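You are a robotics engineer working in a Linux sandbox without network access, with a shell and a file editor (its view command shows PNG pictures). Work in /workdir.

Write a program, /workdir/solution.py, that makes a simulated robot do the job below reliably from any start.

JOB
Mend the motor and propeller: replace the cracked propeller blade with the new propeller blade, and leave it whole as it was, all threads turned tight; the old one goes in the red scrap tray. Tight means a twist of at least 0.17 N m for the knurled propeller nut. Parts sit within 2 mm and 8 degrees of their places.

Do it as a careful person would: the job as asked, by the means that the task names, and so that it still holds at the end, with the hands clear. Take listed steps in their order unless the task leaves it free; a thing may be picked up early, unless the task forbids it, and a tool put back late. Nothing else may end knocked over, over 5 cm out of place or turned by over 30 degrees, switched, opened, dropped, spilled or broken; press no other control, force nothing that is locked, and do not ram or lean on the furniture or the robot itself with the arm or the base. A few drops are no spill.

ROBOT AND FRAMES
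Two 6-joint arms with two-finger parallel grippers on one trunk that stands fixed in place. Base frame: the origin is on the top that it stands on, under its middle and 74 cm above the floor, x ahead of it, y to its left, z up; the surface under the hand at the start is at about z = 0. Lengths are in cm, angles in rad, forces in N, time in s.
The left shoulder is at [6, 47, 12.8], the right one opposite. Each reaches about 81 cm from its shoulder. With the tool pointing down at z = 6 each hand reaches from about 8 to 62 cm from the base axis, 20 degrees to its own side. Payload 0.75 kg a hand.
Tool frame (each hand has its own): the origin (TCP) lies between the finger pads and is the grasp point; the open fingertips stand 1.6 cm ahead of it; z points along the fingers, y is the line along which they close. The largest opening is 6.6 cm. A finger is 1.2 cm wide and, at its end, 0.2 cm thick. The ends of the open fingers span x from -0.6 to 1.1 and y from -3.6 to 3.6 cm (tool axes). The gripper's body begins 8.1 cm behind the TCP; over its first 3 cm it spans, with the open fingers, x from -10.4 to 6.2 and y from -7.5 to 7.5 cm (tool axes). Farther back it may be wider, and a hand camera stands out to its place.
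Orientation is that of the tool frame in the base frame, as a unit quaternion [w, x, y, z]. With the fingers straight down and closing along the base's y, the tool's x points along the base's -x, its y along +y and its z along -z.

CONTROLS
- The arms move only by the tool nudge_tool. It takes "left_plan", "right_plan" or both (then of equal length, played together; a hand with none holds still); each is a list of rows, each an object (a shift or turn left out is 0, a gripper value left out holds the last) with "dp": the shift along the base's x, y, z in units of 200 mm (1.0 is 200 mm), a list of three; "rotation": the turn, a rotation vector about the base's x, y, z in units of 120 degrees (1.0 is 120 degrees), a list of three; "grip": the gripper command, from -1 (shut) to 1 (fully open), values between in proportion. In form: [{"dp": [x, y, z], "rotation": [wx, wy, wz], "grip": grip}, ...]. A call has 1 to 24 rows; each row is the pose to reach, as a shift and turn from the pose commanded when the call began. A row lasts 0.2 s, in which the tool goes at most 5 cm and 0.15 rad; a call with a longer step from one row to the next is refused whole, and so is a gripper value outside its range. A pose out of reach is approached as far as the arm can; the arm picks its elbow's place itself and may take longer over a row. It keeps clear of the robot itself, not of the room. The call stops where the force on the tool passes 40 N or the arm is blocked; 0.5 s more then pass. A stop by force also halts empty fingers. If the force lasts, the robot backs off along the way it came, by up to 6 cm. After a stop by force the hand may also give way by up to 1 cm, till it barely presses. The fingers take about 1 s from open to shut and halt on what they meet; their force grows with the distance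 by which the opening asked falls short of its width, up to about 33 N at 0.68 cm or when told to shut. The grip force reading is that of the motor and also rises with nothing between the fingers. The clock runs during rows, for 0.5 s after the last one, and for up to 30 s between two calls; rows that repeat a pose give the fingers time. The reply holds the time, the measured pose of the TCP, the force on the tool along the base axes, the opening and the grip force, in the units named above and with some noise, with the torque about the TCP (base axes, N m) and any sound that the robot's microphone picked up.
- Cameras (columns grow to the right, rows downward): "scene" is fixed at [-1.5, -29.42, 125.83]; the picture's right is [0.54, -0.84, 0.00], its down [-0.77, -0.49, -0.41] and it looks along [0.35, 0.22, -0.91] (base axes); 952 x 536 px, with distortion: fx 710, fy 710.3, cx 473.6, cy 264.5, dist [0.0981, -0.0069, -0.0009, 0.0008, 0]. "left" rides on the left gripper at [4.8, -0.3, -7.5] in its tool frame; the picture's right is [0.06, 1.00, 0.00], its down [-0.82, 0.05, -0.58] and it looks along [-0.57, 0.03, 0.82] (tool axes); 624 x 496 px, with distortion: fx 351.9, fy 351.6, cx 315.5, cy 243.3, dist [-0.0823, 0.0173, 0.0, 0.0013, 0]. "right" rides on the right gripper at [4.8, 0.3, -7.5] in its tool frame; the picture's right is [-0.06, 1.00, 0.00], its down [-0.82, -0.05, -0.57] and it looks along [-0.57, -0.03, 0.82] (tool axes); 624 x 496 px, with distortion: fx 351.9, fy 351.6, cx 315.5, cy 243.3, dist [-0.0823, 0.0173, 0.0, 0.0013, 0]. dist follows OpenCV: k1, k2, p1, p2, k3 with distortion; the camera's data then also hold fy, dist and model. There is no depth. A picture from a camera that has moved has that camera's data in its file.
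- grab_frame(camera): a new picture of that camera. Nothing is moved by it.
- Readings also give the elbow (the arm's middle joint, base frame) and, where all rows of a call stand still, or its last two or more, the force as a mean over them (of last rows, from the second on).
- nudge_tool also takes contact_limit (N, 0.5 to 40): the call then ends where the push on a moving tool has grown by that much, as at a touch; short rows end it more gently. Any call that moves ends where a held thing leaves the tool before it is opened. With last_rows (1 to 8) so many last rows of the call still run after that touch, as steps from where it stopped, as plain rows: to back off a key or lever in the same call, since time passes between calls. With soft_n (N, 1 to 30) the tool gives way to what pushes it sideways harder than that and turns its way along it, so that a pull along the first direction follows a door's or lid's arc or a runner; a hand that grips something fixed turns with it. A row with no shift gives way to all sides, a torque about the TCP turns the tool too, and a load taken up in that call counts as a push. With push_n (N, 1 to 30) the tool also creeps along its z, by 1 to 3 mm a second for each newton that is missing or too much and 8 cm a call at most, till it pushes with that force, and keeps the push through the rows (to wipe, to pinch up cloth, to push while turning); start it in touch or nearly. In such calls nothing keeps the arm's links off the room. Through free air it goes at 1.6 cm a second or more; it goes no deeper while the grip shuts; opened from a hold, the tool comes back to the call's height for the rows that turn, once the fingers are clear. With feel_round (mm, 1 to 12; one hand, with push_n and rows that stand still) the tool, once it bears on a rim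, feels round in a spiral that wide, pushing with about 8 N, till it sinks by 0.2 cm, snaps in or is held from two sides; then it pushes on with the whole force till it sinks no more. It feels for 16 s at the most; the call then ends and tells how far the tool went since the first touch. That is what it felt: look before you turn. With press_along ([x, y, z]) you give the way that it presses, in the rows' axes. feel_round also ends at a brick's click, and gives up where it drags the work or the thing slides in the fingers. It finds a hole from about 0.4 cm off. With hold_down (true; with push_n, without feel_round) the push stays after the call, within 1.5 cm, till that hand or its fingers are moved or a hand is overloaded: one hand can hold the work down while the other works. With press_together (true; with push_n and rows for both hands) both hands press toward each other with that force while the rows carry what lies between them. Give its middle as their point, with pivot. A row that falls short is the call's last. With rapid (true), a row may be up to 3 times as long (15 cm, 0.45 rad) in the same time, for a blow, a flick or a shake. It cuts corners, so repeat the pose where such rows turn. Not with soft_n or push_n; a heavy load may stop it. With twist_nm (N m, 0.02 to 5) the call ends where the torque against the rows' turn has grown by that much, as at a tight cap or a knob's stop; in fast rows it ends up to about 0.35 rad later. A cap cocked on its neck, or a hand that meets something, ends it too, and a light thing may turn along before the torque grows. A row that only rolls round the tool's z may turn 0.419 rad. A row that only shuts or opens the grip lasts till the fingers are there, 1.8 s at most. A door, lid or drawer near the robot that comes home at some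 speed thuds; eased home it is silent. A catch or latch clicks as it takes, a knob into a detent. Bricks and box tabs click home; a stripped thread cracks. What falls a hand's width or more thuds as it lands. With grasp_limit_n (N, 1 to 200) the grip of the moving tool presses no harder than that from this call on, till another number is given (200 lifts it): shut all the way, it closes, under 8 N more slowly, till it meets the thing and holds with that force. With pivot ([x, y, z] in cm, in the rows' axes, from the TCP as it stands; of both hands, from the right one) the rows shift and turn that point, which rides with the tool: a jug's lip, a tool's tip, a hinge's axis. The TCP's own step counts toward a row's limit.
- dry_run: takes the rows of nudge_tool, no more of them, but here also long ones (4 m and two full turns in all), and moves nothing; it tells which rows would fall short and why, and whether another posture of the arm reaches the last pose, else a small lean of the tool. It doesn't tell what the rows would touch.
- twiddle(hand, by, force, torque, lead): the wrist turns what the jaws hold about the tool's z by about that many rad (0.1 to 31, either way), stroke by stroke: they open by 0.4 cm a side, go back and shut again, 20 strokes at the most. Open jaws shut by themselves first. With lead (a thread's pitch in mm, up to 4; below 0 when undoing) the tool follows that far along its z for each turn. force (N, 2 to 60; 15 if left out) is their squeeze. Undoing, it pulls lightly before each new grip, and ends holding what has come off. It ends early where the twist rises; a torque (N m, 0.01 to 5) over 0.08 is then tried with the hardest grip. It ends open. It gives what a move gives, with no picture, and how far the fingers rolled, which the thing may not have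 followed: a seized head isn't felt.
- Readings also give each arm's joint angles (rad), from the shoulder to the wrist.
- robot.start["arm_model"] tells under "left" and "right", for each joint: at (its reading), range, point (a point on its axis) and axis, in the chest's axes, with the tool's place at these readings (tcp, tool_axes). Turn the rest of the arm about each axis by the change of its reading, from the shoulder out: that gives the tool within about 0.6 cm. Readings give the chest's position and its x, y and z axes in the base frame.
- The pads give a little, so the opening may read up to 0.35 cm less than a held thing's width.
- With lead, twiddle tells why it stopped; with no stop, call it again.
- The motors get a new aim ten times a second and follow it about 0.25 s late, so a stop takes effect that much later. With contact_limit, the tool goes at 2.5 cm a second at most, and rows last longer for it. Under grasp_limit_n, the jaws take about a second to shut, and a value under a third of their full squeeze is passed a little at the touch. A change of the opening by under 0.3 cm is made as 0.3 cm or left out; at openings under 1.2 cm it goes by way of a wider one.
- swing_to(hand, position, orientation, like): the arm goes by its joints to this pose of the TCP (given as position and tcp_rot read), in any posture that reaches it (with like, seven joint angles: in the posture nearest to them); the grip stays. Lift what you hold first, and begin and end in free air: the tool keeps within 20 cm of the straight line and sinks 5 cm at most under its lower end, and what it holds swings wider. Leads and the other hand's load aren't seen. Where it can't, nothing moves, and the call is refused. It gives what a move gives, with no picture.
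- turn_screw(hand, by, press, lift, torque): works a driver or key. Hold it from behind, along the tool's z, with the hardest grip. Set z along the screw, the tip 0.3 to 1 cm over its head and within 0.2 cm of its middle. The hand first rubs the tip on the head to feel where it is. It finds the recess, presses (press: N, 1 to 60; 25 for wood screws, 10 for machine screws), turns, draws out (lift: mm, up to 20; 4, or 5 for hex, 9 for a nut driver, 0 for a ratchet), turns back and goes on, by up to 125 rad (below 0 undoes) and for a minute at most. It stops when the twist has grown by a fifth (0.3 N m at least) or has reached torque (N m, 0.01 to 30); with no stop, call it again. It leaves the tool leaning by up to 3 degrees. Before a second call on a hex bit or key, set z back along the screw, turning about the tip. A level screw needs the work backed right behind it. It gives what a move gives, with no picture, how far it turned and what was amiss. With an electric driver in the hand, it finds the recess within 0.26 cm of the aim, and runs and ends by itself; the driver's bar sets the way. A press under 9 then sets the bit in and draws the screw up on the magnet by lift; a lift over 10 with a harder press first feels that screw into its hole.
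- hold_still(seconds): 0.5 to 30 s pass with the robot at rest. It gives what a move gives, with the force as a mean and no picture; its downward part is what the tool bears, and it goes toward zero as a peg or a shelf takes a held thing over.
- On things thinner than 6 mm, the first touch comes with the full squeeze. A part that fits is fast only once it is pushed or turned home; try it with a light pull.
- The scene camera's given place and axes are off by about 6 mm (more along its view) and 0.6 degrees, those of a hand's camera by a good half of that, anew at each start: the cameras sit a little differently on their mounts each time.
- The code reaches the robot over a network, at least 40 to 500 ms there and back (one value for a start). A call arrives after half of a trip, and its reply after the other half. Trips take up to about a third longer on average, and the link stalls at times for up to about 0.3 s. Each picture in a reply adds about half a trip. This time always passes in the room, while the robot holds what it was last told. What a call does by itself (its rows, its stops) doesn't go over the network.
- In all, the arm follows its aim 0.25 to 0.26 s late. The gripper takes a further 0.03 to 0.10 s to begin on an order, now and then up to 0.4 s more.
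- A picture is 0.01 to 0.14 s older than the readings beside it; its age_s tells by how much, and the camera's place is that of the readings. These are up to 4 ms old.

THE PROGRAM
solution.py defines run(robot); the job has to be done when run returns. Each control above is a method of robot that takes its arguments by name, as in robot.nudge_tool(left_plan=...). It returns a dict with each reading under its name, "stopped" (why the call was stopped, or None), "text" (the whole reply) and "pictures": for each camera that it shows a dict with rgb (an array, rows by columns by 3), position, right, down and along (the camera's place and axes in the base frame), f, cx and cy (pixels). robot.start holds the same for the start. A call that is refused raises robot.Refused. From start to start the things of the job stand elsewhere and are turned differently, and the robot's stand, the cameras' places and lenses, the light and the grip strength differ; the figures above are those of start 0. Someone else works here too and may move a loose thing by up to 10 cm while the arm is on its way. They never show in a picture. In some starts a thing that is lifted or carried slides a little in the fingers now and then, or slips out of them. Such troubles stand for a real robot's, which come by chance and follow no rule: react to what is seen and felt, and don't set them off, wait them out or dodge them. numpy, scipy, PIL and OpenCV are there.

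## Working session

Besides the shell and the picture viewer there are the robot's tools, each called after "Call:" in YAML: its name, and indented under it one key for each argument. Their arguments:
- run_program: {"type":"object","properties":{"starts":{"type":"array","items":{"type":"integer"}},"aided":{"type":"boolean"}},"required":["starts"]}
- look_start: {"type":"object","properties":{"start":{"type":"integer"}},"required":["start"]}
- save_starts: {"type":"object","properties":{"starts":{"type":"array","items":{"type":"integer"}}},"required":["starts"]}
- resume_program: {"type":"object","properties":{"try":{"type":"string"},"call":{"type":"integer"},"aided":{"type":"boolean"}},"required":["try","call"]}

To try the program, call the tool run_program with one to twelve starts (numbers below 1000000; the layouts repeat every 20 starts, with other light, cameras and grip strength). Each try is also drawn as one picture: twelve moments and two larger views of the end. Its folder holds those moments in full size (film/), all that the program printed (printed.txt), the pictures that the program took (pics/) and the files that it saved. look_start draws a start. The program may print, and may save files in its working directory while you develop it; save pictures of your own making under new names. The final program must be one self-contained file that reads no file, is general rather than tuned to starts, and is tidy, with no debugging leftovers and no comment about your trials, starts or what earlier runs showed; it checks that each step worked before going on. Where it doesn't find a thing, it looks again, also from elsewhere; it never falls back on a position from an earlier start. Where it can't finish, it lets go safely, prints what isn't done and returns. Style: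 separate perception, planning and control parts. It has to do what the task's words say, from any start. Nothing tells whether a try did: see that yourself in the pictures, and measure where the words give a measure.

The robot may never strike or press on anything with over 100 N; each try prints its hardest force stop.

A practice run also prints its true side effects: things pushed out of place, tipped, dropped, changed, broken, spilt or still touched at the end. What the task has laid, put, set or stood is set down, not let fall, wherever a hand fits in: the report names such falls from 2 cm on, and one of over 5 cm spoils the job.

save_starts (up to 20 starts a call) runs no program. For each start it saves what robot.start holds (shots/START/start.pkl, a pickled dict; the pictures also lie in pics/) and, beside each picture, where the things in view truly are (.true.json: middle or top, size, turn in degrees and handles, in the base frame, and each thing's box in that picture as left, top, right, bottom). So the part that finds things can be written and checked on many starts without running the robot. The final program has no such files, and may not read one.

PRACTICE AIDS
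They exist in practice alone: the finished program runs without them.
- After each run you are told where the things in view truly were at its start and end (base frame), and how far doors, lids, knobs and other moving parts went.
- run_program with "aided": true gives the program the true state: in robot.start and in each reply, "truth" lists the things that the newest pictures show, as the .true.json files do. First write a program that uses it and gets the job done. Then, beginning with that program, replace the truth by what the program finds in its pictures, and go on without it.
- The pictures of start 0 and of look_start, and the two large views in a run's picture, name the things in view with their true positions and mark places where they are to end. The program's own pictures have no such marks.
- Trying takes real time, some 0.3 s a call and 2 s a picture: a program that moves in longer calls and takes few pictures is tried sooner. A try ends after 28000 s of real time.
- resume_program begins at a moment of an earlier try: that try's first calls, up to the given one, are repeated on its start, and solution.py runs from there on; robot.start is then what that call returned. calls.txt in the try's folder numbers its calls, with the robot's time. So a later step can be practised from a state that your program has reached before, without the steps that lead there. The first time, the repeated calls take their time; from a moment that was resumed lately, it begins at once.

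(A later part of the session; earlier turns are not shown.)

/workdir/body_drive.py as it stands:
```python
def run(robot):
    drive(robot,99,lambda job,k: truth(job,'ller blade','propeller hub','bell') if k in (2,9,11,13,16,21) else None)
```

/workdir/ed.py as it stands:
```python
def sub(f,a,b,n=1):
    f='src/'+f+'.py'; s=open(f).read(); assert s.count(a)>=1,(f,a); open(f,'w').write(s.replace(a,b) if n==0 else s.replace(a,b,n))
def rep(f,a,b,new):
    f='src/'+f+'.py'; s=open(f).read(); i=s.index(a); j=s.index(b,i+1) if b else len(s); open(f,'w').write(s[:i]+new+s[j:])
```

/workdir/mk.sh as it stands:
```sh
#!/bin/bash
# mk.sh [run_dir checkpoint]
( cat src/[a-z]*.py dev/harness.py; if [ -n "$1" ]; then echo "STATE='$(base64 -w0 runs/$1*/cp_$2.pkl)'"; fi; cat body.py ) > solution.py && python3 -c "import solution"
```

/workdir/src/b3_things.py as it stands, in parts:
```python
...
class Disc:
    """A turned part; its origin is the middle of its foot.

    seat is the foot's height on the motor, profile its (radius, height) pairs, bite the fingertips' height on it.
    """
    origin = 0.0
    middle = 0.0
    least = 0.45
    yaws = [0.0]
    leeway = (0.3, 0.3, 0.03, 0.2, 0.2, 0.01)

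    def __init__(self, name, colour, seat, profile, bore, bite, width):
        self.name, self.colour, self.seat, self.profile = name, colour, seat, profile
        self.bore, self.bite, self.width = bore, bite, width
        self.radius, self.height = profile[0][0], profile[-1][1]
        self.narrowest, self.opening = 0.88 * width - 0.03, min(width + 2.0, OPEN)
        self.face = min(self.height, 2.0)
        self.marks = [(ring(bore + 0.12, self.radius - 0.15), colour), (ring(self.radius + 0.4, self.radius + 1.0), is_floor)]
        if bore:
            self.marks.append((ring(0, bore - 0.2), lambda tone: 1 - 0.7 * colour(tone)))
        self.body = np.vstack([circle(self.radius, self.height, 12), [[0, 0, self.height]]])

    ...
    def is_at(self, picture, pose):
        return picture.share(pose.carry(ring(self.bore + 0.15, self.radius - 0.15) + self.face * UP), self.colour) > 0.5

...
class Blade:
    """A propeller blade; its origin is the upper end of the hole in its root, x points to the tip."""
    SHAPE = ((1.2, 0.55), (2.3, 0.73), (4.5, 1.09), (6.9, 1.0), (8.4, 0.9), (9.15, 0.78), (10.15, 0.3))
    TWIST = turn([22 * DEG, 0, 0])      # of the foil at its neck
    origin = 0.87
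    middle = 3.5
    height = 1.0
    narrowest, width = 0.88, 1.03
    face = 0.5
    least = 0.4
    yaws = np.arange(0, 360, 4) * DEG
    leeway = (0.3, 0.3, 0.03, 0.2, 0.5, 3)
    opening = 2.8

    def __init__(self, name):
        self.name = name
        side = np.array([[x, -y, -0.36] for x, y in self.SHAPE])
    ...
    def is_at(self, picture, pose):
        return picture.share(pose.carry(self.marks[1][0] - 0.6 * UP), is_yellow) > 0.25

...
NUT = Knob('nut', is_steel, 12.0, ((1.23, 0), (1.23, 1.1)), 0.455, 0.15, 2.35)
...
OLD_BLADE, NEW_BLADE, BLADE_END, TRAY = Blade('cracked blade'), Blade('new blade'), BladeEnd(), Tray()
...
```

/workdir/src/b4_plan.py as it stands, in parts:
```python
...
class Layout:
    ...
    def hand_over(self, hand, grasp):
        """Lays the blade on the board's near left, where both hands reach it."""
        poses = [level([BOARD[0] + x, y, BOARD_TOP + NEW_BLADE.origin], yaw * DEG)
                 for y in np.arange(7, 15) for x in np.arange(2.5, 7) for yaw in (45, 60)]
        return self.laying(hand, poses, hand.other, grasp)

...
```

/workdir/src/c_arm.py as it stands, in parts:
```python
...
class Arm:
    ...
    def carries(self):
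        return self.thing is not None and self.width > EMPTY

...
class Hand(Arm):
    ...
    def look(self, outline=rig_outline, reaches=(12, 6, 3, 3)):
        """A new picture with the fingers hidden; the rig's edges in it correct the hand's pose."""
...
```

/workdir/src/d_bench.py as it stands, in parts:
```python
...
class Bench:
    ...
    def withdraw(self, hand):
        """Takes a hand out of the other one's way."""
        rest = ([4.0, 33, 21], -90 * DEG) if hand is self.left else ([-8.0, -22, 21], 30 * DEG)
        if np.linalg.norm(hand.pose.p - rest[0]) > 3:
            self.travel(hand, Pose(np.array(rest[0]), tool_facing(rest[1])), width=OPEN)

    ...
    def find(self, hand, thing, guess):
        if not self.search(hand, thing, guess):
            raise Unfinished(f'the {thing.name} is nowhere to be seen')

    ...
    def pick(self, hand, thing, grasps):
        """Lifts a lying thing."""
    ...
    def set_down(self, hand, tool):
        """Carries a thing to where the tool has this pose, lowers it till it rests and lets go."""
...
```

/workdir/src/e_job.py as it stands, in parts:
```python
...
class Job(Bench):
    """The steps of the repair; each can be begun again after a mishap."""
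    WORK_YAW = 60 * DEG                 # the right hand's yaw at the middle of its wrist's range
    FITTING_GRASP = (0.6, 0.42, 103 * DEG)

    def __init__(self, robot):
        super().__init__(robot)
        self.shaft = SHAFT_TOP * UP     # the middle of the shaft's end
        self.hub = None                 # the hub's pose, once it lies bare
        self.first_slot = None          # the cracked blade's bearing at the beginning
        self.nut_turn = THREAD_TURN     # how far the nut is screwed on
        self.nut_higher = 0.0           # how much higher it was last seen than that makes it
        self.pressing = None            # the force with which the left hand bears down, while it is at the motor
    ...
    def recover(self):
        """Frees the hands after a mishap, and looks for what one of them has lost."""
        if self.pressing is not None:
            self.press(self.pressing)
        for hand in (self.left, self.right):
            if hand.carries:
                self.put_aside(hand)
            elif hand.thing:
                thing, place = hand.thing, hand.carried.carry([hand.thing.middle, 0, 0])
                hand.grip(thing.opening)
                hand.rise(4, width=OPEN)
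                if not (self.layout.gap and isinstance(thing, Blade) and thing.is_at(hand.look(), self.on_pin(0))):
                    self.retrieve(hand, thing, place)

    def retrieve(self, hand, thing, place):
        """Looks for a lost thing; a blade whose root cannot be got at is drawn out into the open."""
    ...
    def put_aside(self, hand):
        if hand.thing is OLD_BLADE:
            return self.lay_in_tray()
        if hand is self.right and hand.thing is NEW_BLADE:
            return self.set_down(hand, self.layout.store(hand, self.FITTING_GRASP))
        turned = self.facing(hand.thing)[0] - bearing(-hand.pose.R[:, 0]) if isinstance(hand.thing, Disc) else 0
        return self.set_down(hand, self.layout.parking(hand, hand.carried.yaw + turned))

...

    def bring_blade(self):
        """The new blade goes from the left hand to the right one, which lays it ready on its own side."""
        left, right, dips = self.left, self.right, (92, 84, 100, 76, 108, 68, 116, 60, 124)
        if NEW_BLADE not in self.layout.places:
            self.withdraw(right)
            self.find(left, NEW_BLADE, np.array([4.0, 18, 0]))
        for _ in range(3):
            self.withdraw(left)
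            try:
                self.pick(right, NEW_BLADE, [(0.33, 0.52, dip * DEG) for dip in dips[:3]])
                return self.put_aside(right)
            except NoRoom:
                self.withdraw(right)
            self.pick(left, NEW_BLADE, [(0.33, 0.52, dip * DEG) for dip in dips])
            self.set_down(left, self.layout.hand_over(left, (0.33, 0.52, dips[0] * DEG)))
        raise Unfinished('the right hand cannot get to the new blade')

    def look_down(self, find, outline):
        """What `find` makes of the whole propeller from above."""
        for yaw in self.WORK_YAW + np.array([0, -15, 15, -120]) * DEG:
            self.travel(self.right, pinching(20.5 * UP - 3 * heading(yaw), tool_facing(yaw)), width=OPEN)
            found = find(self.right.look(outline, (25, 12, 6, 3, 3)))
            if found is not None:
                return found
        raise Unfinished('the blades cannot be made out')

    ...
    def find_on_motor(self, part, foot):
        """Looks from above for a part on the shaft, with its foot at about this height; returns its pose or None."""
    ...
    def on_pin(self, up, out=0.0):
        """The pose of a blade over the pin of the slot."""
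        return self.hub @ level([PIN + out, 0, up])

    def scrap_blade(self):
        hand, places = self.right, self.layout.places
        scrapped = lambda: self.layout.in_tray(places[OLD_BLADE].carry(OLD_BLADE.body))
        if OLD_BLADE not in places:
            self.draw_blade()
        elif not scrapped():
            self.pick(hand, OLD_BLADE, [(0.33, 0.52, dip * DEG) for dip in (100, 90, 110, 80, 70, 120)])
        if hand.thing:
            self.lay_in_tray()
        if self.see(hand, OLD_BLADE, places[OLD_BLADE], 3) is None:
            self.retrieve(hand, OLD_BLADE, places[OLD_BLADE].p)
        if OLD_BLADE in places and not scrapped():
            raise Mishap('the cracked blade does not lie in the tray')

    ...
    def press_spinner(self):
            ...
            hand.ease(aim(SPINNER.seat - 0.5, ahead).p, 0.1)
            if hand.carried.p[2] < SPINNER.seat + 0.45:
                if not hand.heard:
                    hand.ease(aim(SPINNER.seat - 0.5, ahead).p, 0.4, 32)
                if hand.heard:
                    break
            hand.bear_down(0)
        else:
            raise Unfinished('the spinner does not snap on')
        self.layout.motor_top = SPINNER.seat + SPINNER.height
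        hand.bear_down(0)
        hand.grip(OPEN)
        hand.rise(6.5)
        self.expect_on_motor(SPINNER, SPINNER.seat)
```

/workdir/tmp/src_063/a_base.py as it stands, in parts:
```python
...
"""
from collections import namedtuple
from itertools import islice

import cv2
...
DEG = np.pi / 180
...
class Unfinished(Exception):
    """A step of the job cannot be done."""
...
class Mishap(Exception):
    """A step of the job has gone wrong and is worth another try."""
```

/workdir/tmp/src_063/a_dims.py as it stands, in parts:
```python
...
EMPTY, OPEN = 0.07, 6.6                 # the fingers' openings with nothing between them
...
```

```bash
cd /workdir; cat ed.py; python3 - <<'E'
exec(open('ed.py').read())
sub('c_arm',"return self.thing is not None and self.width > EMPTY","return self.thing is not None and self.width > self.thing.gone")
sub('b3_things',"""    least = 0.45
    yaws = [0.0]
""","""    yaws = [0.0]
""")
sub('b3_things',"""        self.narrowest, self.opening = 0.88 * width - 0.03, min(width + 2.0, OPEN)
""","""        self.narrowest, self.gone, self.opening = 0.88 * width - 0.03, 0.6 * width, min(width + 2.0, OPEN)
        self.least = 0.45 if self.radius > 2 else 0.55
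""")
sub('b3_things',"""    narrowest, width = 0.88, 1.03
""","""    narrowest, gone, width = 0.88, EMPTY, 1.03
""")
sub('e_job',"""                if not (self.layout.gap and isinstance(thing, Blade) and thing.is_at(hand.look(), self.on_pin(0))):
                    self.retrieve(hand, thing, place)
""","""                if not self.fell_into_place(hand, thing, place):
                    self.retrieve(hand, thing, place)

    def fell_into_place(self, hand, thing, place):
        \"\"\"Whether a part that was lost over the motor has come to rest on its pin or on the shaft.\"\"\"
        if isinstance(thing, Blade):
            return self.layout.gap and thing.is_at(hand.look(), self.on_pin(0))
        if np.linalg.norm(place[:2]) > 3:
            return False
        self.layout.motor_top = max(self.layout.motor_top, thing.seat + thing.height)
        return self.find_on_motor(thing, self.nut_foot if thing is NUT else thing.seat) is not None
""")
sub('e_job',"""            raise Unfinished('the spinner does not snap on')""","""            raise Mishap('the spinner does not snap on')""")
rep('e_job',"    def bring_blade(self):","    def look_down(",'''    def bring_blade(self):
        """The new blade goes from the left hand to the right one, which lays it ready on its own side."""
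        if NEW_BLADE not in self.layout.places:
            self.withdraw(self.right)
            self.find(self.left, NEW_BLADE, np.array([4.0, 18, 0]))
        for _ in range(3):
            if self.lift_blade() is self.right:
                return self.put_aside(self.right)
            self.set_down(self.left, self.layout.hand_over(self.left, self.ROOT_GRASPS[0]))
        raise Unfinished('the right hand cannot get to the new blade')

    def lift_blade(self):
        """Lifts the new blade, with the right hand if that hardly has to lean for it; returns the hand that has it."""
        for hand, grasps in ((self.right, self.ROOT_GRASPS[:3]), (self.left, self.ROOT_GRASPS), (self.right, self.ROOT_GRASPS)):
            self.withdraw(hand.other)
            with suppress(NoRoom):
                self.pick(hand, NEW_BLADE, grasps)
                return hand
        raise Unfinished('neither hand can get to the new blade')

''')
sub('e_job',"""    FITTING_GRASP = (0.6, 0.42, 103 * DEG)
""","""    ROOT_GRASPS = [(0.33, 0.52, dip * DEG) for dip in (92, 84, 100, 76, 108, 68, 116, 60, 124)]
    FITTING_GRASP = (0.6, 0.42, 103 * DEG)
""")
sub('e_job',"""self.pick(hand, OLD_BLADE, [(0.33, 0.52, dip * DEG) for dip in (100, 90, 110, 80, 70, 120)])""","""self.pick(hand, OLD_BLADE, self.ROOT_GRASPS)""")
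sub('a_base',"from collections import namedtuple\n","from collections import namedtuple\nfrom contextlib import suppress\n")
E
grep -n "motor_top" src/*.py; sed -n 1,20p src/b3_things.py
```

```text
def sub(f,a,b,n=1):
    f='src/'+f+'.py'; s=open(f).read(); assert s.count(a)>=1,(f,a); open(f,'w').write(s.replace(a,b) if n==0 else s.replace(a,b,n))
def rep(f,a,b,new):
    f='src/'+f+'.py'; s=open(f).read(); i=s.index(a); j=s.index(b,i+1) if b else len(s); open(f,'w').write(s[:i]+new+s[j:])
src/b4_plan.py:29:        self.motor_top = SPINNER.seat + SPINNER.height
src/b4_plan.py:54:        rig = [along(oblong(10, 12, 3.2), 1.0)[0], circle(2.5, self.motor_top - 1.5, 12), [self.motor_top * UP]]
src/b4_plan.py:67:        for height in np.arange(5, self.motor_top + 5):
src/b4_plan.py:154:            pose = pinching(place - 4 * heading(yaw) + (self.motor_top + 3) * UP, tool_facing(yaw))
src/d_bench.py:51:        for corners in rig_bodies(self.layout.blades, self.layout.motor_top):
src/e_job.py:73:        self.layout.motor_top = max(self.layout.motor_top, thing.seat + thing.height)
src/e_job.py:263:            above = level(at_height(self.shaft, self.layout.motor_top + 1.2))
src/e_job.py:299:        self.layout.motor_top = SHAFT_TOP + 0.1
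src/e_job.py:574:        self.layout.motor_top = SPINNER.seat + SPINNER.height
# ---------------------------------------------------------------------------
# Perception: the things
# ---------------------------------------------------------------------------
def ring(inner, outer):
    return np.vstack([circle(radius, 0, 36)[:-1] for radius in np.linspace(inner, outer, 4)])


class Disc:
    """A turned part; its origin is the middle of its foot.

    seat is the foot's height on the motor, profile its (radius, height) pairs, bite the fingertips' height on it.
    """
    origin = 0.0
    middle = 0.0
    yaws = [0.0]
    leeway = (0.3, 0.3, 0.03, 0.2, 0.2, 0.01)

    def __init__(self, name, colour, seat, profile, bore, bite, width):
        self.name, self.colour, self.seat, self.profile = name, colour, seat, profile
        self.bore, self.bite, self.width = bore, bite, width
```

```bash
cd /workdir; python3 - <<'E'
exec(open('ed.py').read())
sub('e_job',"""        if np.linalg.norm(place[:2]) > 3:
            return False
        self.layout.motor_top = max(self.layout.motor_top, thing.seat + thing.height)
        return self.find_on_motor(thing, self.nut_foot if thing is NUT else thing.seat) is not None
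""","""        if np.linalg.norm(place[:2]) > 3 or self.find_on_motor(thing, self.nut_foot if thing is NUT else thing.seat) is None:
            return False
        self.layout.motor_top = max(self.layout.motor_top, thing.seat + thing.height)
        return True
""")
sub('b3_things',"""    seat is the foot's height on the motor, profile its (radius, height) pairs, bite the fingertips' height on it.
""","""    seat is the foot's height on the motor, profile its (radius, height) pairs, bite the fingertips' height on it.
    Of the fingers' openings, narrowest is the least of a good hold and gone that at which the part is lost.
    least is the poorest match of colours that counts as a find.
""")
E
cp body_drive.py body.py && ./mk.sh
```

```text
(no output)
```

Call:
run_program:
  starts: [140,141,142,143,144,145,146,147,148,149,150,151]
  aided: true

```text
start 140: the program ran to its end; ended at 946 s after 703 calls; force stops 0; side effects: none; picture: runs/070_start140/film.png
truly, at the start (base frame, cm): black cross mount middle [33.0, -1.5, 4.8], turned -90.0 degrees; red motor bell middle [33.0, -1.5, 8.8], turned -90.0 degrees; silver drive collar middle [33.0, -1.5, 8.2], turned -90.0 degrees; grey propeller hub middle [33.0, -1.5, 9.2], turned -180.0 degrees; propeller blade middle [41.5, 16.4, 1.5], turned -90.0 degrees; propeller blade middle [36.1, -6.8, 9.3], turned -60.0 degrees; propeller blade middle [36.1, 3.8, 9.3], turned 60.0 degrees; blue hub plate middle [33.0, -1.5, 10.1], turned -90.0 degrees; white spinner back plate middle [33.0, -1.5, 10.9], turned -90.0 degrees; orange spinner middle [33.0, -1.5, 13.3], turned -90.0 degrees; cracked propeller blade middle [26.9, -1.5, 9.3], turned -180.0 degrees; red scrap tray top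 [45.5, -20.5, 1.6], turned 90.0 degrees; motor stand middle [33.0, -1.5, 3.0], turned -90.0 degrees; motor building board middle [37.0, -1.5, 0.6], turned -90.0 degrees; red scrap tray middle [45.5, -20.5, 2.3], turned -90.0 degrees; motor leaflet middle [66.6, 1.0, 13.3], turned -89.0 degrees
truly, at the end (base frame, cm): black cross mount middle [32.9, -1.4, 4.8], turned -90.0 degrees; copper wound stator middle [32.9, -1.3, 5.6], turned -89.0 degrees; red motor bell middle [32.9, -1.3, 8.8], turned -87.0 degrees; silver drive collar middle [32.9, -1.3, 8.2], turned -87.0 degrees; grey propeller hub middle [32.9, -1.3, 9.2], turned -177.0 degrees; propeller blade middle [26.8, -1.6, 9.3], turned -177.0 degrees; propeller blade middle [36.1, -6.5, 9.3], turned -59.0 degrees; propeller blade middle [35.6, 4.2, 9.3], turned 65.0 degrees; blue hub plate middle [32.9, -1.3, 10.1], turned -91.0 degrees; white spinner back plate middle [32.9, -1.3, 10.9], turned -105.0 degrees; knurled propeller nut middle [32.9, -1.3, 12.5], turned 115.0 degrees; orange spinner middle [32.9, -1.3, 13.3], turned -89.0 degrees; cracked propeller blade middle [45.0, -21.0, 1.9], turned 96.0 degrees; red scrap tray top [45.5, -20.4, 1.6], turned 90.0 degrees; red scrap tray middle [45.5, -20.4, 2.3], turned -90.0 degrees; blue club t-shirt middle [30.1, -48.2, 5.3], its own corners (two of the hem, then the upper outer ends) [[42.1, -46.1, 5.5], [41.7, -52.6, 5.0], [33.0, -55.2, 5.1], [33.5, -41.0, 5.3]], the middle of its top edge [42.6, -48.2, 4.9], 27% lying open
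END #703 t946 p74

start 141: the program ran to its end; ended at 900 s after 707 calls; force stops 0; side effects: none; picture: runs/070_start141/film.png
truly, at the start (base frame, cm): black cross mount middle [33.0, -6.5, 4.8], turned -90.0 degrees; red motor bell middle [33.0, -6.5, 8.8], turned -90.0 degrees; silver drive collar middle [33.0, -6.5, 8.2], turned -90.0 degrees; grey propeller hub middle [33.0, -6.5, 9.2], turned -180.0 degrees; propeller blade middle [41.5, 11.4, 1.5], turned -90.0 degrees; propeller blade middle [36.1, -11.8, 9.3], turned -60.0 degrees; propeller blade middle [36.1, -1.2, 9.3], turned 60.0 degrees; white spinner back plate middle [33.0, -6.5, 10.9], turned -90.0 degrees; orange spinner middle [33.0, -6.5, 13.3], turned -90.0 degrees; cracked propeller blade middle [26.9, -6.5, 9.3], turned 180.0 degrees; red scrap tray top [35.6, -18.9, 1.6], turned -173.0 degrees; motor stand middle [33.0, -6.5, 3.0], turned -90.0 degrees; red scrap tray middle [35.6, -18.9, 2.3], turned 7.0 degrees; motor building board middle [37.0, -6.5, 0.6], turned -90.0 degrees; blue club t-shirt middle [30.1, -53.2, 5.3], its own corners (two of the hem, then the upper outer ends) [[42.1, -51.1, 5.5], [41.7, -57.6, 5.0], [33.0, -60.2, 5.1], [33.5, -46.0, 5.3]], the middle of its top edge [42.6, -53.2, 4.9], 27% lying open; folded blue t-shirt middle [31.0, -53.8, 3.1], turned -89.0 degrees
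truly, at the end (base frame, cm): black cross mount middle [32.9, -6.3, 4.8], turned -90.0 degrees; copper wound stator middle [32.9, -6.3, 5.6], turned -89.0 degrees; red motor bell middle [32.9, -6.2, 8.8], turned -86.0 degrees; silver drive collar middle [32.9, -6.2, 8.2], turned -86.0 degrees; grey propeller hub middle [32.9, -6.2, 9.2], turned -176.0 degrees; propeller blade middle [26.8, -6.6, 9.3], turned -176.0 degrees; propeller blade middle [36.3, -11.3, 9.3], turned -56.0 degrees; propeller blade middle [35.4, -0.6, 9.3], turned 66.0 degrees; blue hub plate middle [32.9, -6.2, 10.1], turned -101.0 degrees; white spinner back plate middle [32.9, -6.2, 10.9], turned -88.0 degrees; knurled propeller nut middle [32.9, -6.2, 12.5], turned 116.0 degrees; orange spinner middle [32.9, -6.2, 13.3], turned -85.0 degrees; cracked propeller blade middle [34.4, -19.7, 1.9], turned 2.0 degrees; red scrap tray top [35.6, -18.7, 1.6], turned -174.0 degrees; red scrap tray middle [35.6, -18.7, 2.3], turned 6.0 degrees; motor stand middle [32.9, -6.3, 3.0], turned -90.0 degrees
END #707 t900 p72

start 142: the program ran to its end; ended at 930 s after 707 calls; force stops 0; side effects: none; picture: runs/070_start142/film.png
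truly, at the start (base frame, cm): black cross mount middle [33.0, -1.5, 4.8], turned -90.0 degrees; red motor bell middle [33.0, -1.5, 8.8], turned -90.0 degrees; silver drive collar middle [33.0, -1.5, 8.2], turned -90.0 degrees; grey propeller hub middle [33.0, -1.5, 9.2], turned -180.0 degrees; propeller blade middle [41.5, 16.4, 1.5], turned -90.0 degrees; propeller blade middle [36.1, -6.8, 9.3], turned -60.0 degrees; propeller blade middle [36.1, 3.8, 9.3], turned 60.0 degrees; blue hub plate middle [33.0, -1.5, 10.1], turned -90.0 degrees; white spinner back plate middle [33.0, -1.5, 10.9], turned -90.0 degrees; orange spinner middle [33.0, -1.5, 13.3], turned -90.0 degrees; cracked propeller blade middle [26.9, -1.5, 9.3], turned -180.0 degrees; red scrap tray top [45.5, -20.5, 1.6], turned 90.0 degrees; motor stand middle [33.0, -1.5, 3.0], turned -90.0 degrees; red scrap tray middle [45.5, -20.5, 2.3], turned -90.0 degrees; motor building board middle [37.0, -1.5, 0.6], turned -90.0 degrees; blue club t-shirt middle [30.1, -48.2, 5.3], its own corners (two of the hem, then the upper outer ends) [[42.1, -46.1, 5.5], [41.7, -52.6, 5.0], [33.0, -55.2, 5.1], [33.5, -41.0, 5.3]], the middle of its top edge [42.6, -48.2, 4.9], 27% lying open
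truly, at the end (base frame, cm): black cross mount middle [33.0, -1.4, 4.8], turned -90.0 degrees; copper wound stator middle [33.0, -1.4, 5.6], turned -90.0 degrees; red motor bell middle [33.0, -1.3, 8.8], turned -87.0 degrees; silver drive collar middle [33.0, -1.3, 8.2], turned -87.0 degrees; grey propeller hub middle [33.1, -1.3, 9.2], turned -178.0 degrees; propeller blade middle [27.0, -1.6, 9.3], turned -177.0 degrees; propeller blade middle [36.2, -6.6, 9.3], turned -60.0 degrees; propeller blade middle [35.7, 4.2, 9.3], turned 65.0 degrees; blue hub plate middle [33.0, -1.3, 10.1], turned -88.0 degrees; white spinner back plate middle [33.0, -1.3, 10.9], turned -89.0 degrees; knurled propeller nut middle [33.0, -1.3, 12.5], turned 121.0 degrees; orange spinner middle [33.0, -1.3, 13.3], turned -86.0 degrees; cracked propeller blade middle [45.0, -21.0, 1.9], turned 99.0 degrees; red scrap tray top [46.0, -20.4, 1.6], turned 91.0 degrees; red scrap tray middle [46.0, -20.4, 2.3], turned -89.0 degrees; blue club t-shirt middle [30.1, -48.2, 5.3], its own corners (two of the hem, then the upper outer ends) [[42.1, -46.1, 5.5], [41.7, -52.6, 5.0], [33.0, -55.2, 5.1], [33.5, -41.0, 5.3]], the middle of its top edge [42.6, -48.2, 4.9], 27% lying open
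END #707 t930 p72

start 143: the program ran to its end; ended at 970 s after 748 calls; force stops 0; side effects: none; picture: runs/070_start143/film.png
truly, at the start (base frame, cm): black cross mount middle [33.0, -6.5, 4.8], turned -90.0 degrees; red motor bell middle [33.0, -6.5, 8.8], turned -90.0 degrees; silver drive collar middle [33.0, -6.5, 8.2], turned -90.0 degrees; grey propeller hub middle [33.0, -6.5, 9.2], turned 180.0 degrees; propeller blade middle [41.5, 11.4, 1.5], turned -90.0 degrees; propeller blade middle [36.1, -11.8, 9.3], turned -60.0 degrees; propeller blade middle [36.1, -1.2, 9.3], turned 60.0 degrees; blue hub plate middle [33.0, -6.5, 10.1], turned -90.0 degrees; white spinner back plate middle [33.0, -6.5, 10.9], turned -90.0 degrees; orange spinner middle [33.0, -6.5, 13.3], turned -90.0 degrees; cracked propeller blade middle [26.9, -6.5, 9.3], turned -180.0 degrees; red scrap tray top [45.5, -25.5, 1.6], turned 90.0 degrees; motor stand middle [33.0, -6.5, 3.0], turned -90.0 degrees; motor building board middle [37.0, -6.5, 0.6], turned -90.0 degrees; red scrap tray middle [45.5, -25.5, 2.3], turned -90.0 degrees; blue club t-shirt middle [30.0, -53.2, 5.3], its own corners (two of the hem, then the upper outer ends) [[42.1, -51.1, 5.5], [41.7, -57.6, 5.0], [33.0, -60.3, 5.1], [33.5, -46.0, 5.3]], the middle of its top edge [42.6, -53.2, 4.9], 27% lying open
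truly, at the end (base frame, cm): black cross mount middle [32.9, -6.3, 4.8], turned -90.0 degrees; copper wound stator middle [32.9, -6.3, 5.6], turned -92.0 degrees; red motor bell middle [32.9, -6.3, 8.8], turned -92.0 degrees; silver drive collar middle [32.9, -6.2, 8.2], turned -91.0 degrees; grey propeller hub middle [32.8, -6.2, 9.2], turned -176.0 degrees; propeller blade middle [26.7, -6.6, 9.3], turned -177.0 degrees; propeller blade middle [36.1, -11.4, 9.3], turned -59.0 degrees; propeller blade middle [35.4, -0.7, 9.3], turned 66.0 degrees; blue hub plate middle [32.9, -6.3, 10.1], turned -91.0 degrees; white spinner back plate middle [32.9, -6.3, 10.9], turned -91.0 degrees; knurled propeller nut middle [32.9, -6.2, 12.5], turned 110.0 degrees; orange spinner middle [32.9, -6.2, 13.3], turned -90.0 degrees; cracked propeller blade middle [45.1, -25.9, 1.9], turned 97.0 degrees; red scrap tray top [45.9, -25.3, 1.6], turned 90.0 degrees; red scrap tray middle [45.9, -25.3, 2.3], turned -90.0 degrees; blue club t-shirt middle [30.0, -53.2, 5.3], its own corners (two of the hem, then the upper outer ends) [[42.1, -51.1, 5.5], [41.7, -57.6, 5.0], [33.0, -60.3, 5.1], [33.5, -46.0, 5.3]], the middle of its top edge [42.6, -53.2, 4.9], 27% lying open
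END #748 t970 p71

start 144: the program ran to its end; ended at 1315 s after 729 calls; force stops 0; side effects: none; picture: runs/070_start144/film.png
truly, at the start (base frame, cm): black cross mount middle [33.0, -1.5, 4.8], turned -90.0 degrees; red motor bell middle [33.0, -1.5, 8.8], turned -90.0 degrees; silver drive collar middle [33.0, -1.5, 8.2], turned -90.0 degrees; grey propeller hub middle [33.0, -1.5, 9.2], turned 180.0 degrees; propeller blade middle [41.5, 16.4, 1.5], turned -90.0 degrees; propeller blade middle [36.1, -6.8, 9.3], turned -60.0 degrees; propeller blade middle [36.1, 3.8, 9.3], turned 60.0 degrees; blue hub plate middle [33.0, -1.5, 10.1], turned -90.0 degrees; white spinner back plate middle [33.0, -1.5, 10.9], turned -90.0 degrees; orange spinner middle [33.0, -1.5, 13.3], turned -90.0 degrees; cracked propeller blade middle [26.9, -1.5, 9.3], turned 180.0 degrees; red scrap tray top [35.5, -15.7, 1.6], turned 18.0 degrees; red scrap tray middle [35.5, -15.7, 2.3], turned -162.0 degrees; motor stand middle [33.0, -1.5, 3.0], turned -90.0 degrees; motor building board middle [37.0, -1.5, 0.6], turned -90.0 degrees; blue club t-shirt middle [30.0, -48.2, 5.3], its own corners (two of the hem, then the upper outer ends) [[42.1, -46.1, 5.5], [41.7, -52.6, 5.0], [33.0, -55.3, 5.1], [33.5, -41.0, 5.3]], the middle of its top edge [42.6, -48.2, 4.9], 27% lying open
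truly, at the end (base frame, cm): black cross mount middle [32.8, -1.3, 4.8], turned -90.0 degrees; copper wound stator middle [32.8, -1.2, 5.6], turned -90.0 degrees; red motor bell middle [32.8, -1.2, 8.8], turned -90.0 degrees; silver drive collar middle [32.8, -1.2, 8.2], turned -88.0 degrees; grey propeller hub middle [32.8, -1.2, 9.2], turned -178.0 degrees; propeller blade middle [26.7, -1.4, 9.3], turned -177.0 degrees; propeller blade middle [35.9, -6.4, 9.3], turned -60.0 degrees; propeller blade middle [35.5, 4.3, 9.3], turned 64.0 degrees; blue hub plate middle [32.8, -1.2, 10.1], turned -97.0 degrees; white spinner back plate middle [32.8, -1.1, 10.9], turned -103.0 degrees; knurled propeller nut middle [32.8, -1.2, 12.5], turned 100.0 degrees; orange spinner middle [32.8, -1.2, 13.3], turned -94.0 degrees; cracked propeller blade middle [34.5, -16.3, 1.9], turned 13.0 degrees; red scrap tray top [35.3, -15.2, 1.6], turned 17.0 degrees; red scrap tray middle [35.3, -15.2, 2.3], turned -163.0 degrees; motor stand middle [32.8, -1.3, 3.0], turned -90.0 degrees
END #729 t1315 p71

start 145: the program ran to its end; ended at 920 s after 721 calls; force stops 0; side effects: none; picture: runs/070_start145/film.png
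truly, at the start (base frame, cm): black cross mount middle [33.0, -1.5, 4.8], turned -90.0 degrees; red motor bell middle [33.0, -1.5, 8.8], turned -90.0 degrees; silver drive collar middle [33.0, -1.5, 8.2], turned -90.0 degrees; grey propeller hub middle [33.0, -1.5, 9.2], turned -180.0 degrees; propeller blade middle [41.5, 16.4, 1.5], turned -90.0 degrees; propeller blade middle [36.1, -6.8, 9.3], turned -60.0 degrees; propeller blade middle [36.1, 3.8, 9.3], turned 60.0 degrees; blue hub plate middle [33.0, -1.5, 10.1], turned -90.0 degrees; white spinner back plate middle [33.0, -1.5, 10.9], turned -90.0 degrees; orange spinner middle [33.0, -1.5, 13.3], turned -90.0 degrees; cracked propeller blade middle [26.9, -1.5, 9.3], turned 180.0 degrees; red scrap tray top [45.8, -6.3, 1.6], turned -91.0 degrees; motor stand middle [33.0, -1.5, 3.0], turned -90.0 degrees; motor building board middle [37.0, -1.5, 0.6], turned -90.0 degrees; red scrap tray middle [45.8, -6.3, 2.3], turned 89.0 degrees; motor leaflet middle [66.2, -0.1, 13.3], turned -90.0 degrees
truly, at the end (base frame, cm): black cross mount middle [32.9, -1.4, 4.8], turned -90.0 degrees; copper wound stator middle [32.9, -1.4, 5.6], turned -90.0 degrees; red motor bell middle [32.9, -1.4, 8.8], turned -90.0 degrees; silver drive collar middle [32.8, -1.3, 8.2], turned -87.0 degrees; grey propeller hub middle [32.8, -1.3, 9.2], turned -177.0 degrees; propeller blade middle [26.7, -1.6, 9.3], turned -178.0 degrees; propeller blade middle [36.0, -6.6, 9.3], turned -59.0 degrees; propeller blade middle [35.5, 4.2, 9.3], turned 65.0 degrees; blue hub plate middle [32.8, -1.4, 10.1], turned -94.0 degrees; white spinner back plate middle [32.8, -1.4, 10.9], turned -92.0 degrees; knurled propeller nut middle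 [32.9, -1.4, 12.5], turned 119.0 degrees; orange spinner middle [32.9, -1.4, 13.3], turned -94.0 degrees; cracked propeller blade middle [45.2, -6.9, 1.9], turned 95.0 degrees; red scrap tray top [45.7, -6.3, 1.6], turned -91.0 degrees; blue club t-shirt middle [30.1, -48.2, 5.3], its own corners (two of the hem, then the upper outer ends) [[42.1, -46.1, 5.5], [41.7, -52.6, 5.0], [33.0, -55.2, 5.1], [33.5, -41.0, 5.3]], the middle of its top edge [42.6, -48.2, 4.9], 27% lying open; motor stand middle [32.9, -1.4, 3.0], turned -90.0 degrees
END #721 t920 p71

start 146: the program ran to its end; ended at 978 s after 748 calls; force stops 0; side effects: none; picture: runs/070_start146/film.png
truly, at the start (base frame, cm): black cross mount middle [33.0, -1.5, 4.8], turned -90.0 degrees; red motor bell middle [33.0, -1.5, 8.8], turned -90.0 degrees; silver drive collar middle [33.0, -1.5, 8.2], turned -90.0 degrees; grey propeller hub middle [33.0, -1.5, 9.2], turned -180.0 degrees; propeller blade middle [41.5, 16.4, 1.5], turned -90.0 degrees; propeller blade middle [36.1, -6.8, 9.3], turned -60.0 degrees; propeller blade middle [36.1, 3.8, 9.3], turned 60.0 degrees; blue hub plate middle [33.0, -1.5, 10.1], turned -90.0 degrees; white spinner back plate middle [33.0, -1.5, 10.9], turned -90.0 degrees; orange spinner middle [33.0, -1.5, 13.3], turned -90.0 degrees; cracked propeller blade middle [26.9, -1.5, 9.3], turned -180.0 degrees; red scrap tray top [45.5, -20.5, 1.6], turned 90.0 degrees; motor stand middle [33.0, -1.5, 3.0], turned -90.0 degrees; motor building board middle [37.0, -1.5, 0.6], turned -90.0 degrees; red scrap tray middle [45.5, -20.5, 2.3], turned -90.0 degrees; blue club t-shirt middle [30.1, -48.2, 5.3], its own corners (two of the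 hem, then the upper outer ends) [[42.1, -46.1, 5.5], [41.7, -52.6, 5.0], [33.0, -55.2, 5.1], [33.5, -41.0, 5.3]], the middle of its top edge [42.6, -48.2, 4.9], 27% lying open
truly, at the end (base frame, cm): black cross mount middle [32.8, -1.3, 4.8], turned -90.0 degrees; copper wound stator middle [32.8, -1.2, 5.6], turned -92.0 degrees; red motor bell middle [32.8, -1.2, 8.8], turned -87.0 degrees; silver drive collar middle [32.8, -1.1, 8.2], turned -85.0 degrees; grey propeller hub middle [32.8, -1.1, 9.2], turned -176.0 degrees; propeller blade middle [26.7, -1.7, 9.3], turned -175.0 degrees; propeller blade middle [36.1, -6.3, 9.3], turned -58.0 degrees; propeller blade middle [35.3, 4.4, 9.3], turned 66.0 degrees; blue hub plate middle [32.8, -1.2, 10.1], turned -93.0 degrees; white spinner back plate middle [32.8, -1.2, 10.9], turned -91.0 degrees; knurled propeller nut middle [32.8, -1.2, 12.5], turned 117.0 degrees; orange spinner middle [32.8, -1.2, 13.3], turned -85.0 degrees; cracked propeller blade middle [44.8, -20.8, 1.9], turned 97.0 degrees; red scrap tray top [45.1, -20.5, 1.6], turned 89.0 degrees; red scrap tray middle [45.1, -20.5, 2.3], turned -91.0 degrees; motor stand middle [32.8, -1.3, 3.0], turned -90.0 degrees
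END #748 t978 p73

start 147: the program ran to its end; ended at 1164 s after 728 calls; force stops 0; side effects: none; picture: runs/070_start147/film.png
truly, at the start (base frame, cm): black cross mount middle [33.0, -1.5, 4.8], turned -90.0 degrees; red motor bell middle [33.0, -1.5, 8.8], turned -90.0 degrees; silver drive collar middle [33.0, -1.5, 8.2], turned -90.0 degrees; grey propeller hub middle [33.0, -1.5, 9.2], turned 180.0 degrees; propeller blade middle [41.5, 16.4, 1.5], turned -90.0 degrees; propeller blade middle [36.1, -6.8, 9.3], turned -60.0 degrees; propeller blade middle [36.1, 3.8, 9.3], turned 60.0 degrees; blue hub plate middle [33.0, -1.5, 10.1], turned -90.0 degrees; white spinner back plate middle [33.0, -1.5, 10.9], turned -90.0 degrees; orange spinner middle [33.0, -1.5, 13.3], turned -90.0 degrees; cracked propeller blade middle [26.9, -1.5, 9.3], turned 180.0 degrees; red scrap tray top [36.8, -14.8, 1.6], turned -176.0 degrees; motor stand middle [33.0, -1.5, 3.0], turned -90.0 degrees; red scrap tray middle [36.8, -14.8, 2.3], turned 4.0 degrees; motor building board middle [37.0, -1.5, 0.6], turned -90.0 degrees; blue club t-shirt middle [30.0, -48.2, 5.3], its own corners (two of the hem, then the upper outer ends) [[42.1, -46.1, 5.5], [41.7, -52.6, 5.0], [33.0, -55.3, 5.1], [33.5, -41.0, 5.3]], the middle of its top edge [42.6, -48.2, 4.9], 27% lying open
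truly, at the end (base frame, cm): black cross mount middle [33.0, -1.4, 4.8], turned -90.0 degrees; copper wound stator middle [32.9, -1.4, 5.6], turned -87.0 degrees; red motor bell middle [32.9, -1.3, 8.8], turned -82.0 degrees; silver drive collar middle [32.9, -1.3, 8.2], turned -83.0 degrees; grey propeller hub middle [32.9, -1.4, 9.2], turned -177.0 degrees; propeller blade middle [26.8, -1.7, 9.3], turned -177.0 degrees; propeller blade middle [36.0, -6.6, 9.3], turned -60.0 degrees; propeller blade middle [35.7, 4.1, 9.3], turned 62.0 degrees; blue hub plate middle [32.9, -1.3, 10.1], turned -87.0 degrees; white spinner back plate middle [32.9, -1.3, 10.9], turned -83.0 degrees; knurled propeller nut middle [32.9, -1.3, 12.5], turned 111.0 degrees; orange spinner middle [32.9, -1.3, 13.3], turned -85.0 degrees; cracked propeller blade middle [36.0, -15.5, 1.9], turned -1.0 degrees; red scrap tray top [36.8, -14.7, 1.6], turned -176.0 degrees; red scrap tray middle [36.8, -14.7, 2.3], turned 4.0 degrees; blue club t-shirt middle [30.0, -48.2, 5.3], its own corners (two of the hem, then the upper outer ends) [[42.1, -46.1, 5.5], [41.7, -52.6, 5.0], [33.0, -55.3, 5.1], [33.5, -41.0, 5.3]], the middle of its top edge [42.6, -48.2, 4.9], 27% lying open
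  STOP 26 stopped in row 1 (left hand): the held thing left the tool; the commanded pose i
Trying again: a part has slipped out of the fingers.
   lost new blade [ 8.41 23.04  4.98] 0.0 # 26
END #728 t1164 p75

start 148: the program ran to its end; ended at 1121 s after 752 calls; force stops 0; side effects: none; picture: runs/070_start148/film.png
truly, at the start (base frame, cm): black cross mount middle [33.0, -1.5, 4.8], turned -90.0 degrees; red motor bell middle [33.0, -1.5, 8.8], turned -90.0 degrees; silver drive collar middle [33.0, -1.5, 8.2], turned -90.0 degrees; grey propeller hub middle [33.0, -1.5, 9.2], turned -180.0 degrees; propeller blade middle [41.5, 16.4, 1.5], turned -90.0 degrees; propeller blade middle [36.1, -6.8, 9.3], turned -60.0 degrees; propeller blade middle [36.1, 3.8, 9.3], turned 60.0 degrees; blue hub plate middle [33.0, -1.5, 10.1], turned -90.0 degrees; white spinner back plate middle [33.0, -1.5, 10.9], turned -90.0 degrees; orange spinner middle [33.0, -1.5, 13.3], turned -90.0 degrees; cracked propeller blade middle [26.9, -1.5, 9.3], turned -180.0 degrees; red scrap tray top [45.5, -20.5, 1.6], turned 90.0 degrees; motor stand middle [33.0, -1.5, 3.0], turned -90.0 degrees; motor building board middle [37.0, -1.5, 0.6], turned -90.0 degrees; red scrap tray middle [45.5, -20.5, 2.3], turned -90.0 degrees; motor leaflet middle [66.4, 0.0, 13.3], turned -88.0 degrees
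truly, at the end (base frame, cm): black cross mount middle [32.8, -1.3, 4.8], turned -90.0 degrees; copper wound stator middle [32.8, -1.2, 5.6], turned -93.0 degrees; red motor bell middle [32.8, -1.2, 8.8], turned -91.0 degrees; silver drive collar middle [32.8, -1.2, 8.2], turned -90.0 degrees; grey propeller hub middle [32.8, -1.2, 9.2], turned -176.0 degrees; propeller blade middle [26.7, -1.8, 9.3], turned -175.0 degrees; propeller blade middle [36.1, -6.4, 9.3], turned -58.0 degrees; propeller blade middle [35.4, 4.3, 9.3], turned 65.0 degrees; blue hub plate middle [32.8, -1.2, 10.1], turned -88.0 degrees; white spinner back plate middle [32.8, -1.2, 10.9], turned -88.0 degrees; knurled propeller nut middle [32.8, -1.2, 12.5], turned 108.0 degrees; orange spinner middle [32.8, -1.2, 13.3], turned -86.0 degrees; cracked propeller blade middle [44.4, -20.9, 1.9], turned 100.0 degrees; red scrap tray top [44.9, -20.5, 1.6], turned 90.0 degrees; red scrap tray middle [44.9, -20.5, 2.3], turned -90.0 degrees; blue club t-shirt middle [30.1, -48.2, 5.3], its own corners (two of the hem, then the upper outer ends) [[42.1, -46.1, 5.5], [41.7, -52.6, 5.0], [33.0, -55.2, 5.1], [33.5, -41.0, 5.3]], the middle of its top edge [42.6, -48.2, 4.9], 27% lying open
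END #752 t1120 p72

start 149: the program ran to its end; ended at 1267 s after 772 calls; force stops 0; side effects: none; picture: runs/070_start149/film.png
truly, at the start (base frame, cm): black cross mount middle [33.0, -1.5, 4.8], turned -90.0 degrees; red motor bell middle [33.0, -1.5, 8.8], turned -90.0 degrees; silver drive collar middle [33.0, -1.5, 8.2], turned -90.0 degrees; grey propeller hub middle [33.0, -1.5, 9.2], turned -180.0 degrees; propeller blade middle [41.5, 16.4, 1.5], turned -90.0 degrees; propeller blade middle [36.1, -6.8, 9.3], turned -60.0 degrees; propeller blade middle [36.1, 3.8, 9.3], turned 60.0 degrees; blue hub plate middle [33.0, -1.5, 10.1], turned -90.0 degrees; white spinner back plate middle [33.0, -1.5, 10.9], turned -90.0 degrees; orange spinner middle [33.0, -1.5, 13.3], turned -90.0 degrees; cracked propeller blade middle [26.9, -1.5, 9.3], turned -180.0 degrees; red scrap tray top [45.5, -20.5, 1.6], turned 90.0 degrees; motor stand middle [33.0, -1.5, 3.0], turned -90.0 degrees; motor building board middle [37.0, -1.5, 0.6], turned -90.0 degrees; red scrap tray middle [45.5, -20.5, 2.3], turned -90.0 degrees; motor leaflet middle [67.1, -1.4, 13.3], turned -88.0 degrees
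truly, at the end (base frame, cm): black cross mount middle [32.8, -1.4, 4.8], turned -90.0 degrees; copper wound stator middle [32.8, -1.4, 5.6], turned -92.0 degrees; red motor bell middle [32.7, -1.4, 8.8], turned -69.0 degrees; silver drive collar middle [32.7, -1.4, 8.2], turned -69.0 degrees; grey propeller hub middle [32.7, -1.3, 9.2], turned -177.0 degrees; propeller blade middle [26.6, -1.7, 9.3], turned -176.0 degrees; propeller blade middle [35.9, -6.6, 9.3], turned -59.0 degrees; propeller blade middle [35.3, 4.2, 9.3], turned 66.0 degrees; blue hub plate middle [32.7, -1.4, 10.1], turned -78.0 degrees; white spinner back plate middle [32.7, -1.3, 10.9], turned -71.0 degrees; orange spinner middle [32.7, -1.4, 13.3], turned -58.0 degrees; cracked propeller blade middle [44.6, -20.5, 1.9], turned 100.0 degrees; red scrap tray top [45.4, -20.4, 1.6], turned 90.0 degrees; red scrap tray middle [45.4, -20.4, 2.3], turned -90.0 degrees; blue club t-shirt middle [30.1, -48.2, 5.3], its own corners (two of the hem, then the upper outer ends) [[42.1, -46.1, 5.5], [41.7, -52.6, 5.0], [33.0, -55.2, 5.1], [33.5, -41.0, 5.3]], the middle of its top edge [42.6, -48.2, 4.9], 27% lying open; motor stand middle [32.8, -1.4, 3.0], turned -90.0 degrees
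END #772 t1266 p77

start 150: the program ran to its end; ended at 937 s after 705 calls; force stops 0; side effects: none; picture: runs/070_start150/film.png
truly, at the start (base frame, cm): black cross mount middle [33.0, -1.5, 4.8], turned -90.0 degrees; red motor bell middle [33.0, -1.5, 8.8], turned -90.0 degrees; silver drive collar middle [33.0, -1.5, 8.2], turned -90.0 degrees; grey propeller hub middle [33.0, -1.5, 9.2], turned -180.0 degrees; propeller blade middle [41.5, 16.4, 1.5], turned -90.0 degrees; propeller blade middle [36.1, -6.8, 9.3], turned -60.0 degrees; propeller blade middle [36.1, 3.8, 9.3], turned 60.0 degrees; blue hub plate middle [33.0, -1.5, 10.1], turned -90.0 degrees; white spinner back plate middle [33.0, -1.5, 10.9], turned -90.0 degrees; orange spinner middle [33.0, -1.5, 13.3], turned -90.0 degrees; cracked propeller blade middle [26.9, -1.5, 9.3], turned -180.0 degrees; red scrap tray top [45.5, -20.5, 1.6], turned 90.0 degrees; motor stand middle [33.0, -1.5, 3.0], turned -90.0 degrees; red scrap tray middle [45.5, -20.5, 2.3], turned -90.0 degrees; motor building board middle [37.0, -1.5, 0.6], turned -90.0 degrees; blue club t-shirt middle [30.1, -48.2, 5.3], its own corners (two of the hem, then the upper outer ends) [[42.1, -46.1, 5.5], [41.7, -52.6, 5.0], [33.0, -55.2, 5.1], [33.5, -41.0, 5.3]], the middle of its top edge [42.6, -48.2, 4.9], 27% lying open
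truly, at the end (base frame, cm): black cross mount middle [32.8, -1.2, 4.8], turned -90.0 degrees; copper wound stator middle [32.8, -1.2, 5.6], turned -90.0 degrees; red motor bell middle [32.8, -1.1, 8.8], turned -88.0 degrees; silver drive collar middle [32.8, -1.1, 8.2], turned -88.0 degrees; grey propeller hub middle [32.7, -1.1, 9.2], turned -177.0 degrees; propeller blade middle [26.6, -1.6, 9.3], turned -175.0 degrees; propeller blade middle [35.9, -6.4, 9.3], turned -59.0 degrees; propeller blade middle [35.4, 4.4, 9.3], turned 64.0 degrees; blue hub plate middle [32.8, -1.1, 10.1], turned -93.0 degrees; white spinner back plate middle [32.8, -1.1, 10.9], turned -94.0 degrees; knurled propeller nut middle [32.8, -1.1, 12.5], turned 108.0 degrees; orange spinner middle [32.8, -1.1, 13.3], turned -88.0 degrees; cracked propeller blade middle [44.5, -21.0, 1.9], turned 97.0 degrees; red scrap tray top [45.1, -20.5, 1.6], turned 88.0 degrees; red scrap tray middle [45.1, -20.5, 2.3], turned -92.0 degrees; motor stand middle [32.8, -1.3, 3.0], turned -90.0 degrees
END #705 t937 p71

start 151: the program ran to its end; ended at 578 s after 453 calls; force stops 0; side effects: none; picture: runs/070_start151/film.png
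truly, at the start (base frame, cm): black cross mount middle [33.0, -6.5, 4.8], turned -90.0 degrees; red motor bell middle [33.0, -6.5, 8.8], turned -90.0 degrees; silver drive collar middle [33.0, -6.5, 8.2], turned -90.0 degrees; grey propeller hub middle [33.0, -6.5, 9.2], turned 180.0 degrees; propeller blade middle [41.5, 11.4, 1.5], turned -90.0 degrees; propeller blade middle [36.1, -11.8, 9.3], turned -60.0 degrees; propeller blade middle [36.1, -1.2, 9.3], turned 60.0 degrees; blue hub plate middle [33.0, -6.5, 10.1], turned -90.0 degrees; white spinner back plate middle [33.0, -6.5, 10.9], turned -90.0 degrees; orange spinner middle [33.0, -6.5, 13.3], turned -90.0 degrees; cracked propeller blade middle [26.9, -6.5, 9.3], turned -180.0 degrees; red scrap tray top [45.5, -25.5, 1.6], turned 90.0 degrees; red scrap tray middle [45.5, -25.5, 2.3], turned -90.0 degrees; motor stand middle [33.0, -6.5, 3.0], turned -90.0 degrees; motor building board middle [37.0, -6.5, 0.6], turned -90.0 degrees; blue club t-shirt middle [30.0, -53.2, 5.3], its own corners (two of the hem, then the upper outer ends) [[42.1, -51.1, 5.5], [41.7, -57.6, 5.0], [33.0, -60.3, 5.1], [33.5, -46.0, 5.3]], the middle of its top edge [42.6, -53.2, 4.9], 27% lying open
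truly, at the end (base frame, cm): black cross mount middle [32.9, -6.4, 4.8], turned -90.0 degrees; red motor bell middle [33.0, -6.4, 8.8], turned 21.0 degrees; silver drive collar middle [33.0, -6.4, 8.2], turned 21.0 degrees; grey propeller hub middle [33.0, -6.4, 9.2], turned -69.0 degrees; propeller blade middle [35.1, -12.2, 9.0], turned -70.0 degrees; propeller blade middle [40.4, -3.5, 1.5], turned 85.0 degrees; propeller blade middle [27.9, -6.0, 5.7], turned 177.0 degrees; blue hub plate middle [23.6, -18.9, 1.6], turned 23.0 degrees; white spinner back plate middle [33.0, -26.6, 1.7], turned 24.0 degrees; brass washer middle [31.0, -32.0, 1.5], turned 24.0 degrees; knurled propeller nut middle [25.4, -25.0, 1.8], turned 99.0 degrees; orange spinner middle [23.8, -30.6, 3.7], turned 23.0 degrees; cracked propeller blade middle [44.7, -25.9, 1.9], turned 98.0 degrees; red scrap tray top [45.5, -25.4, 1.6], turned 90.0 degrees; motor stand middle [33.0, -6.4, 3.0], turned -90.0 degrees; motor building board middle [37.0, -6.4, 0.6], turned -90.0 degrees
FAILED 13 453 Unfinished('the new blade does not sit in its slot') drive:2030|attempt:1399|fit_blade:1784
```

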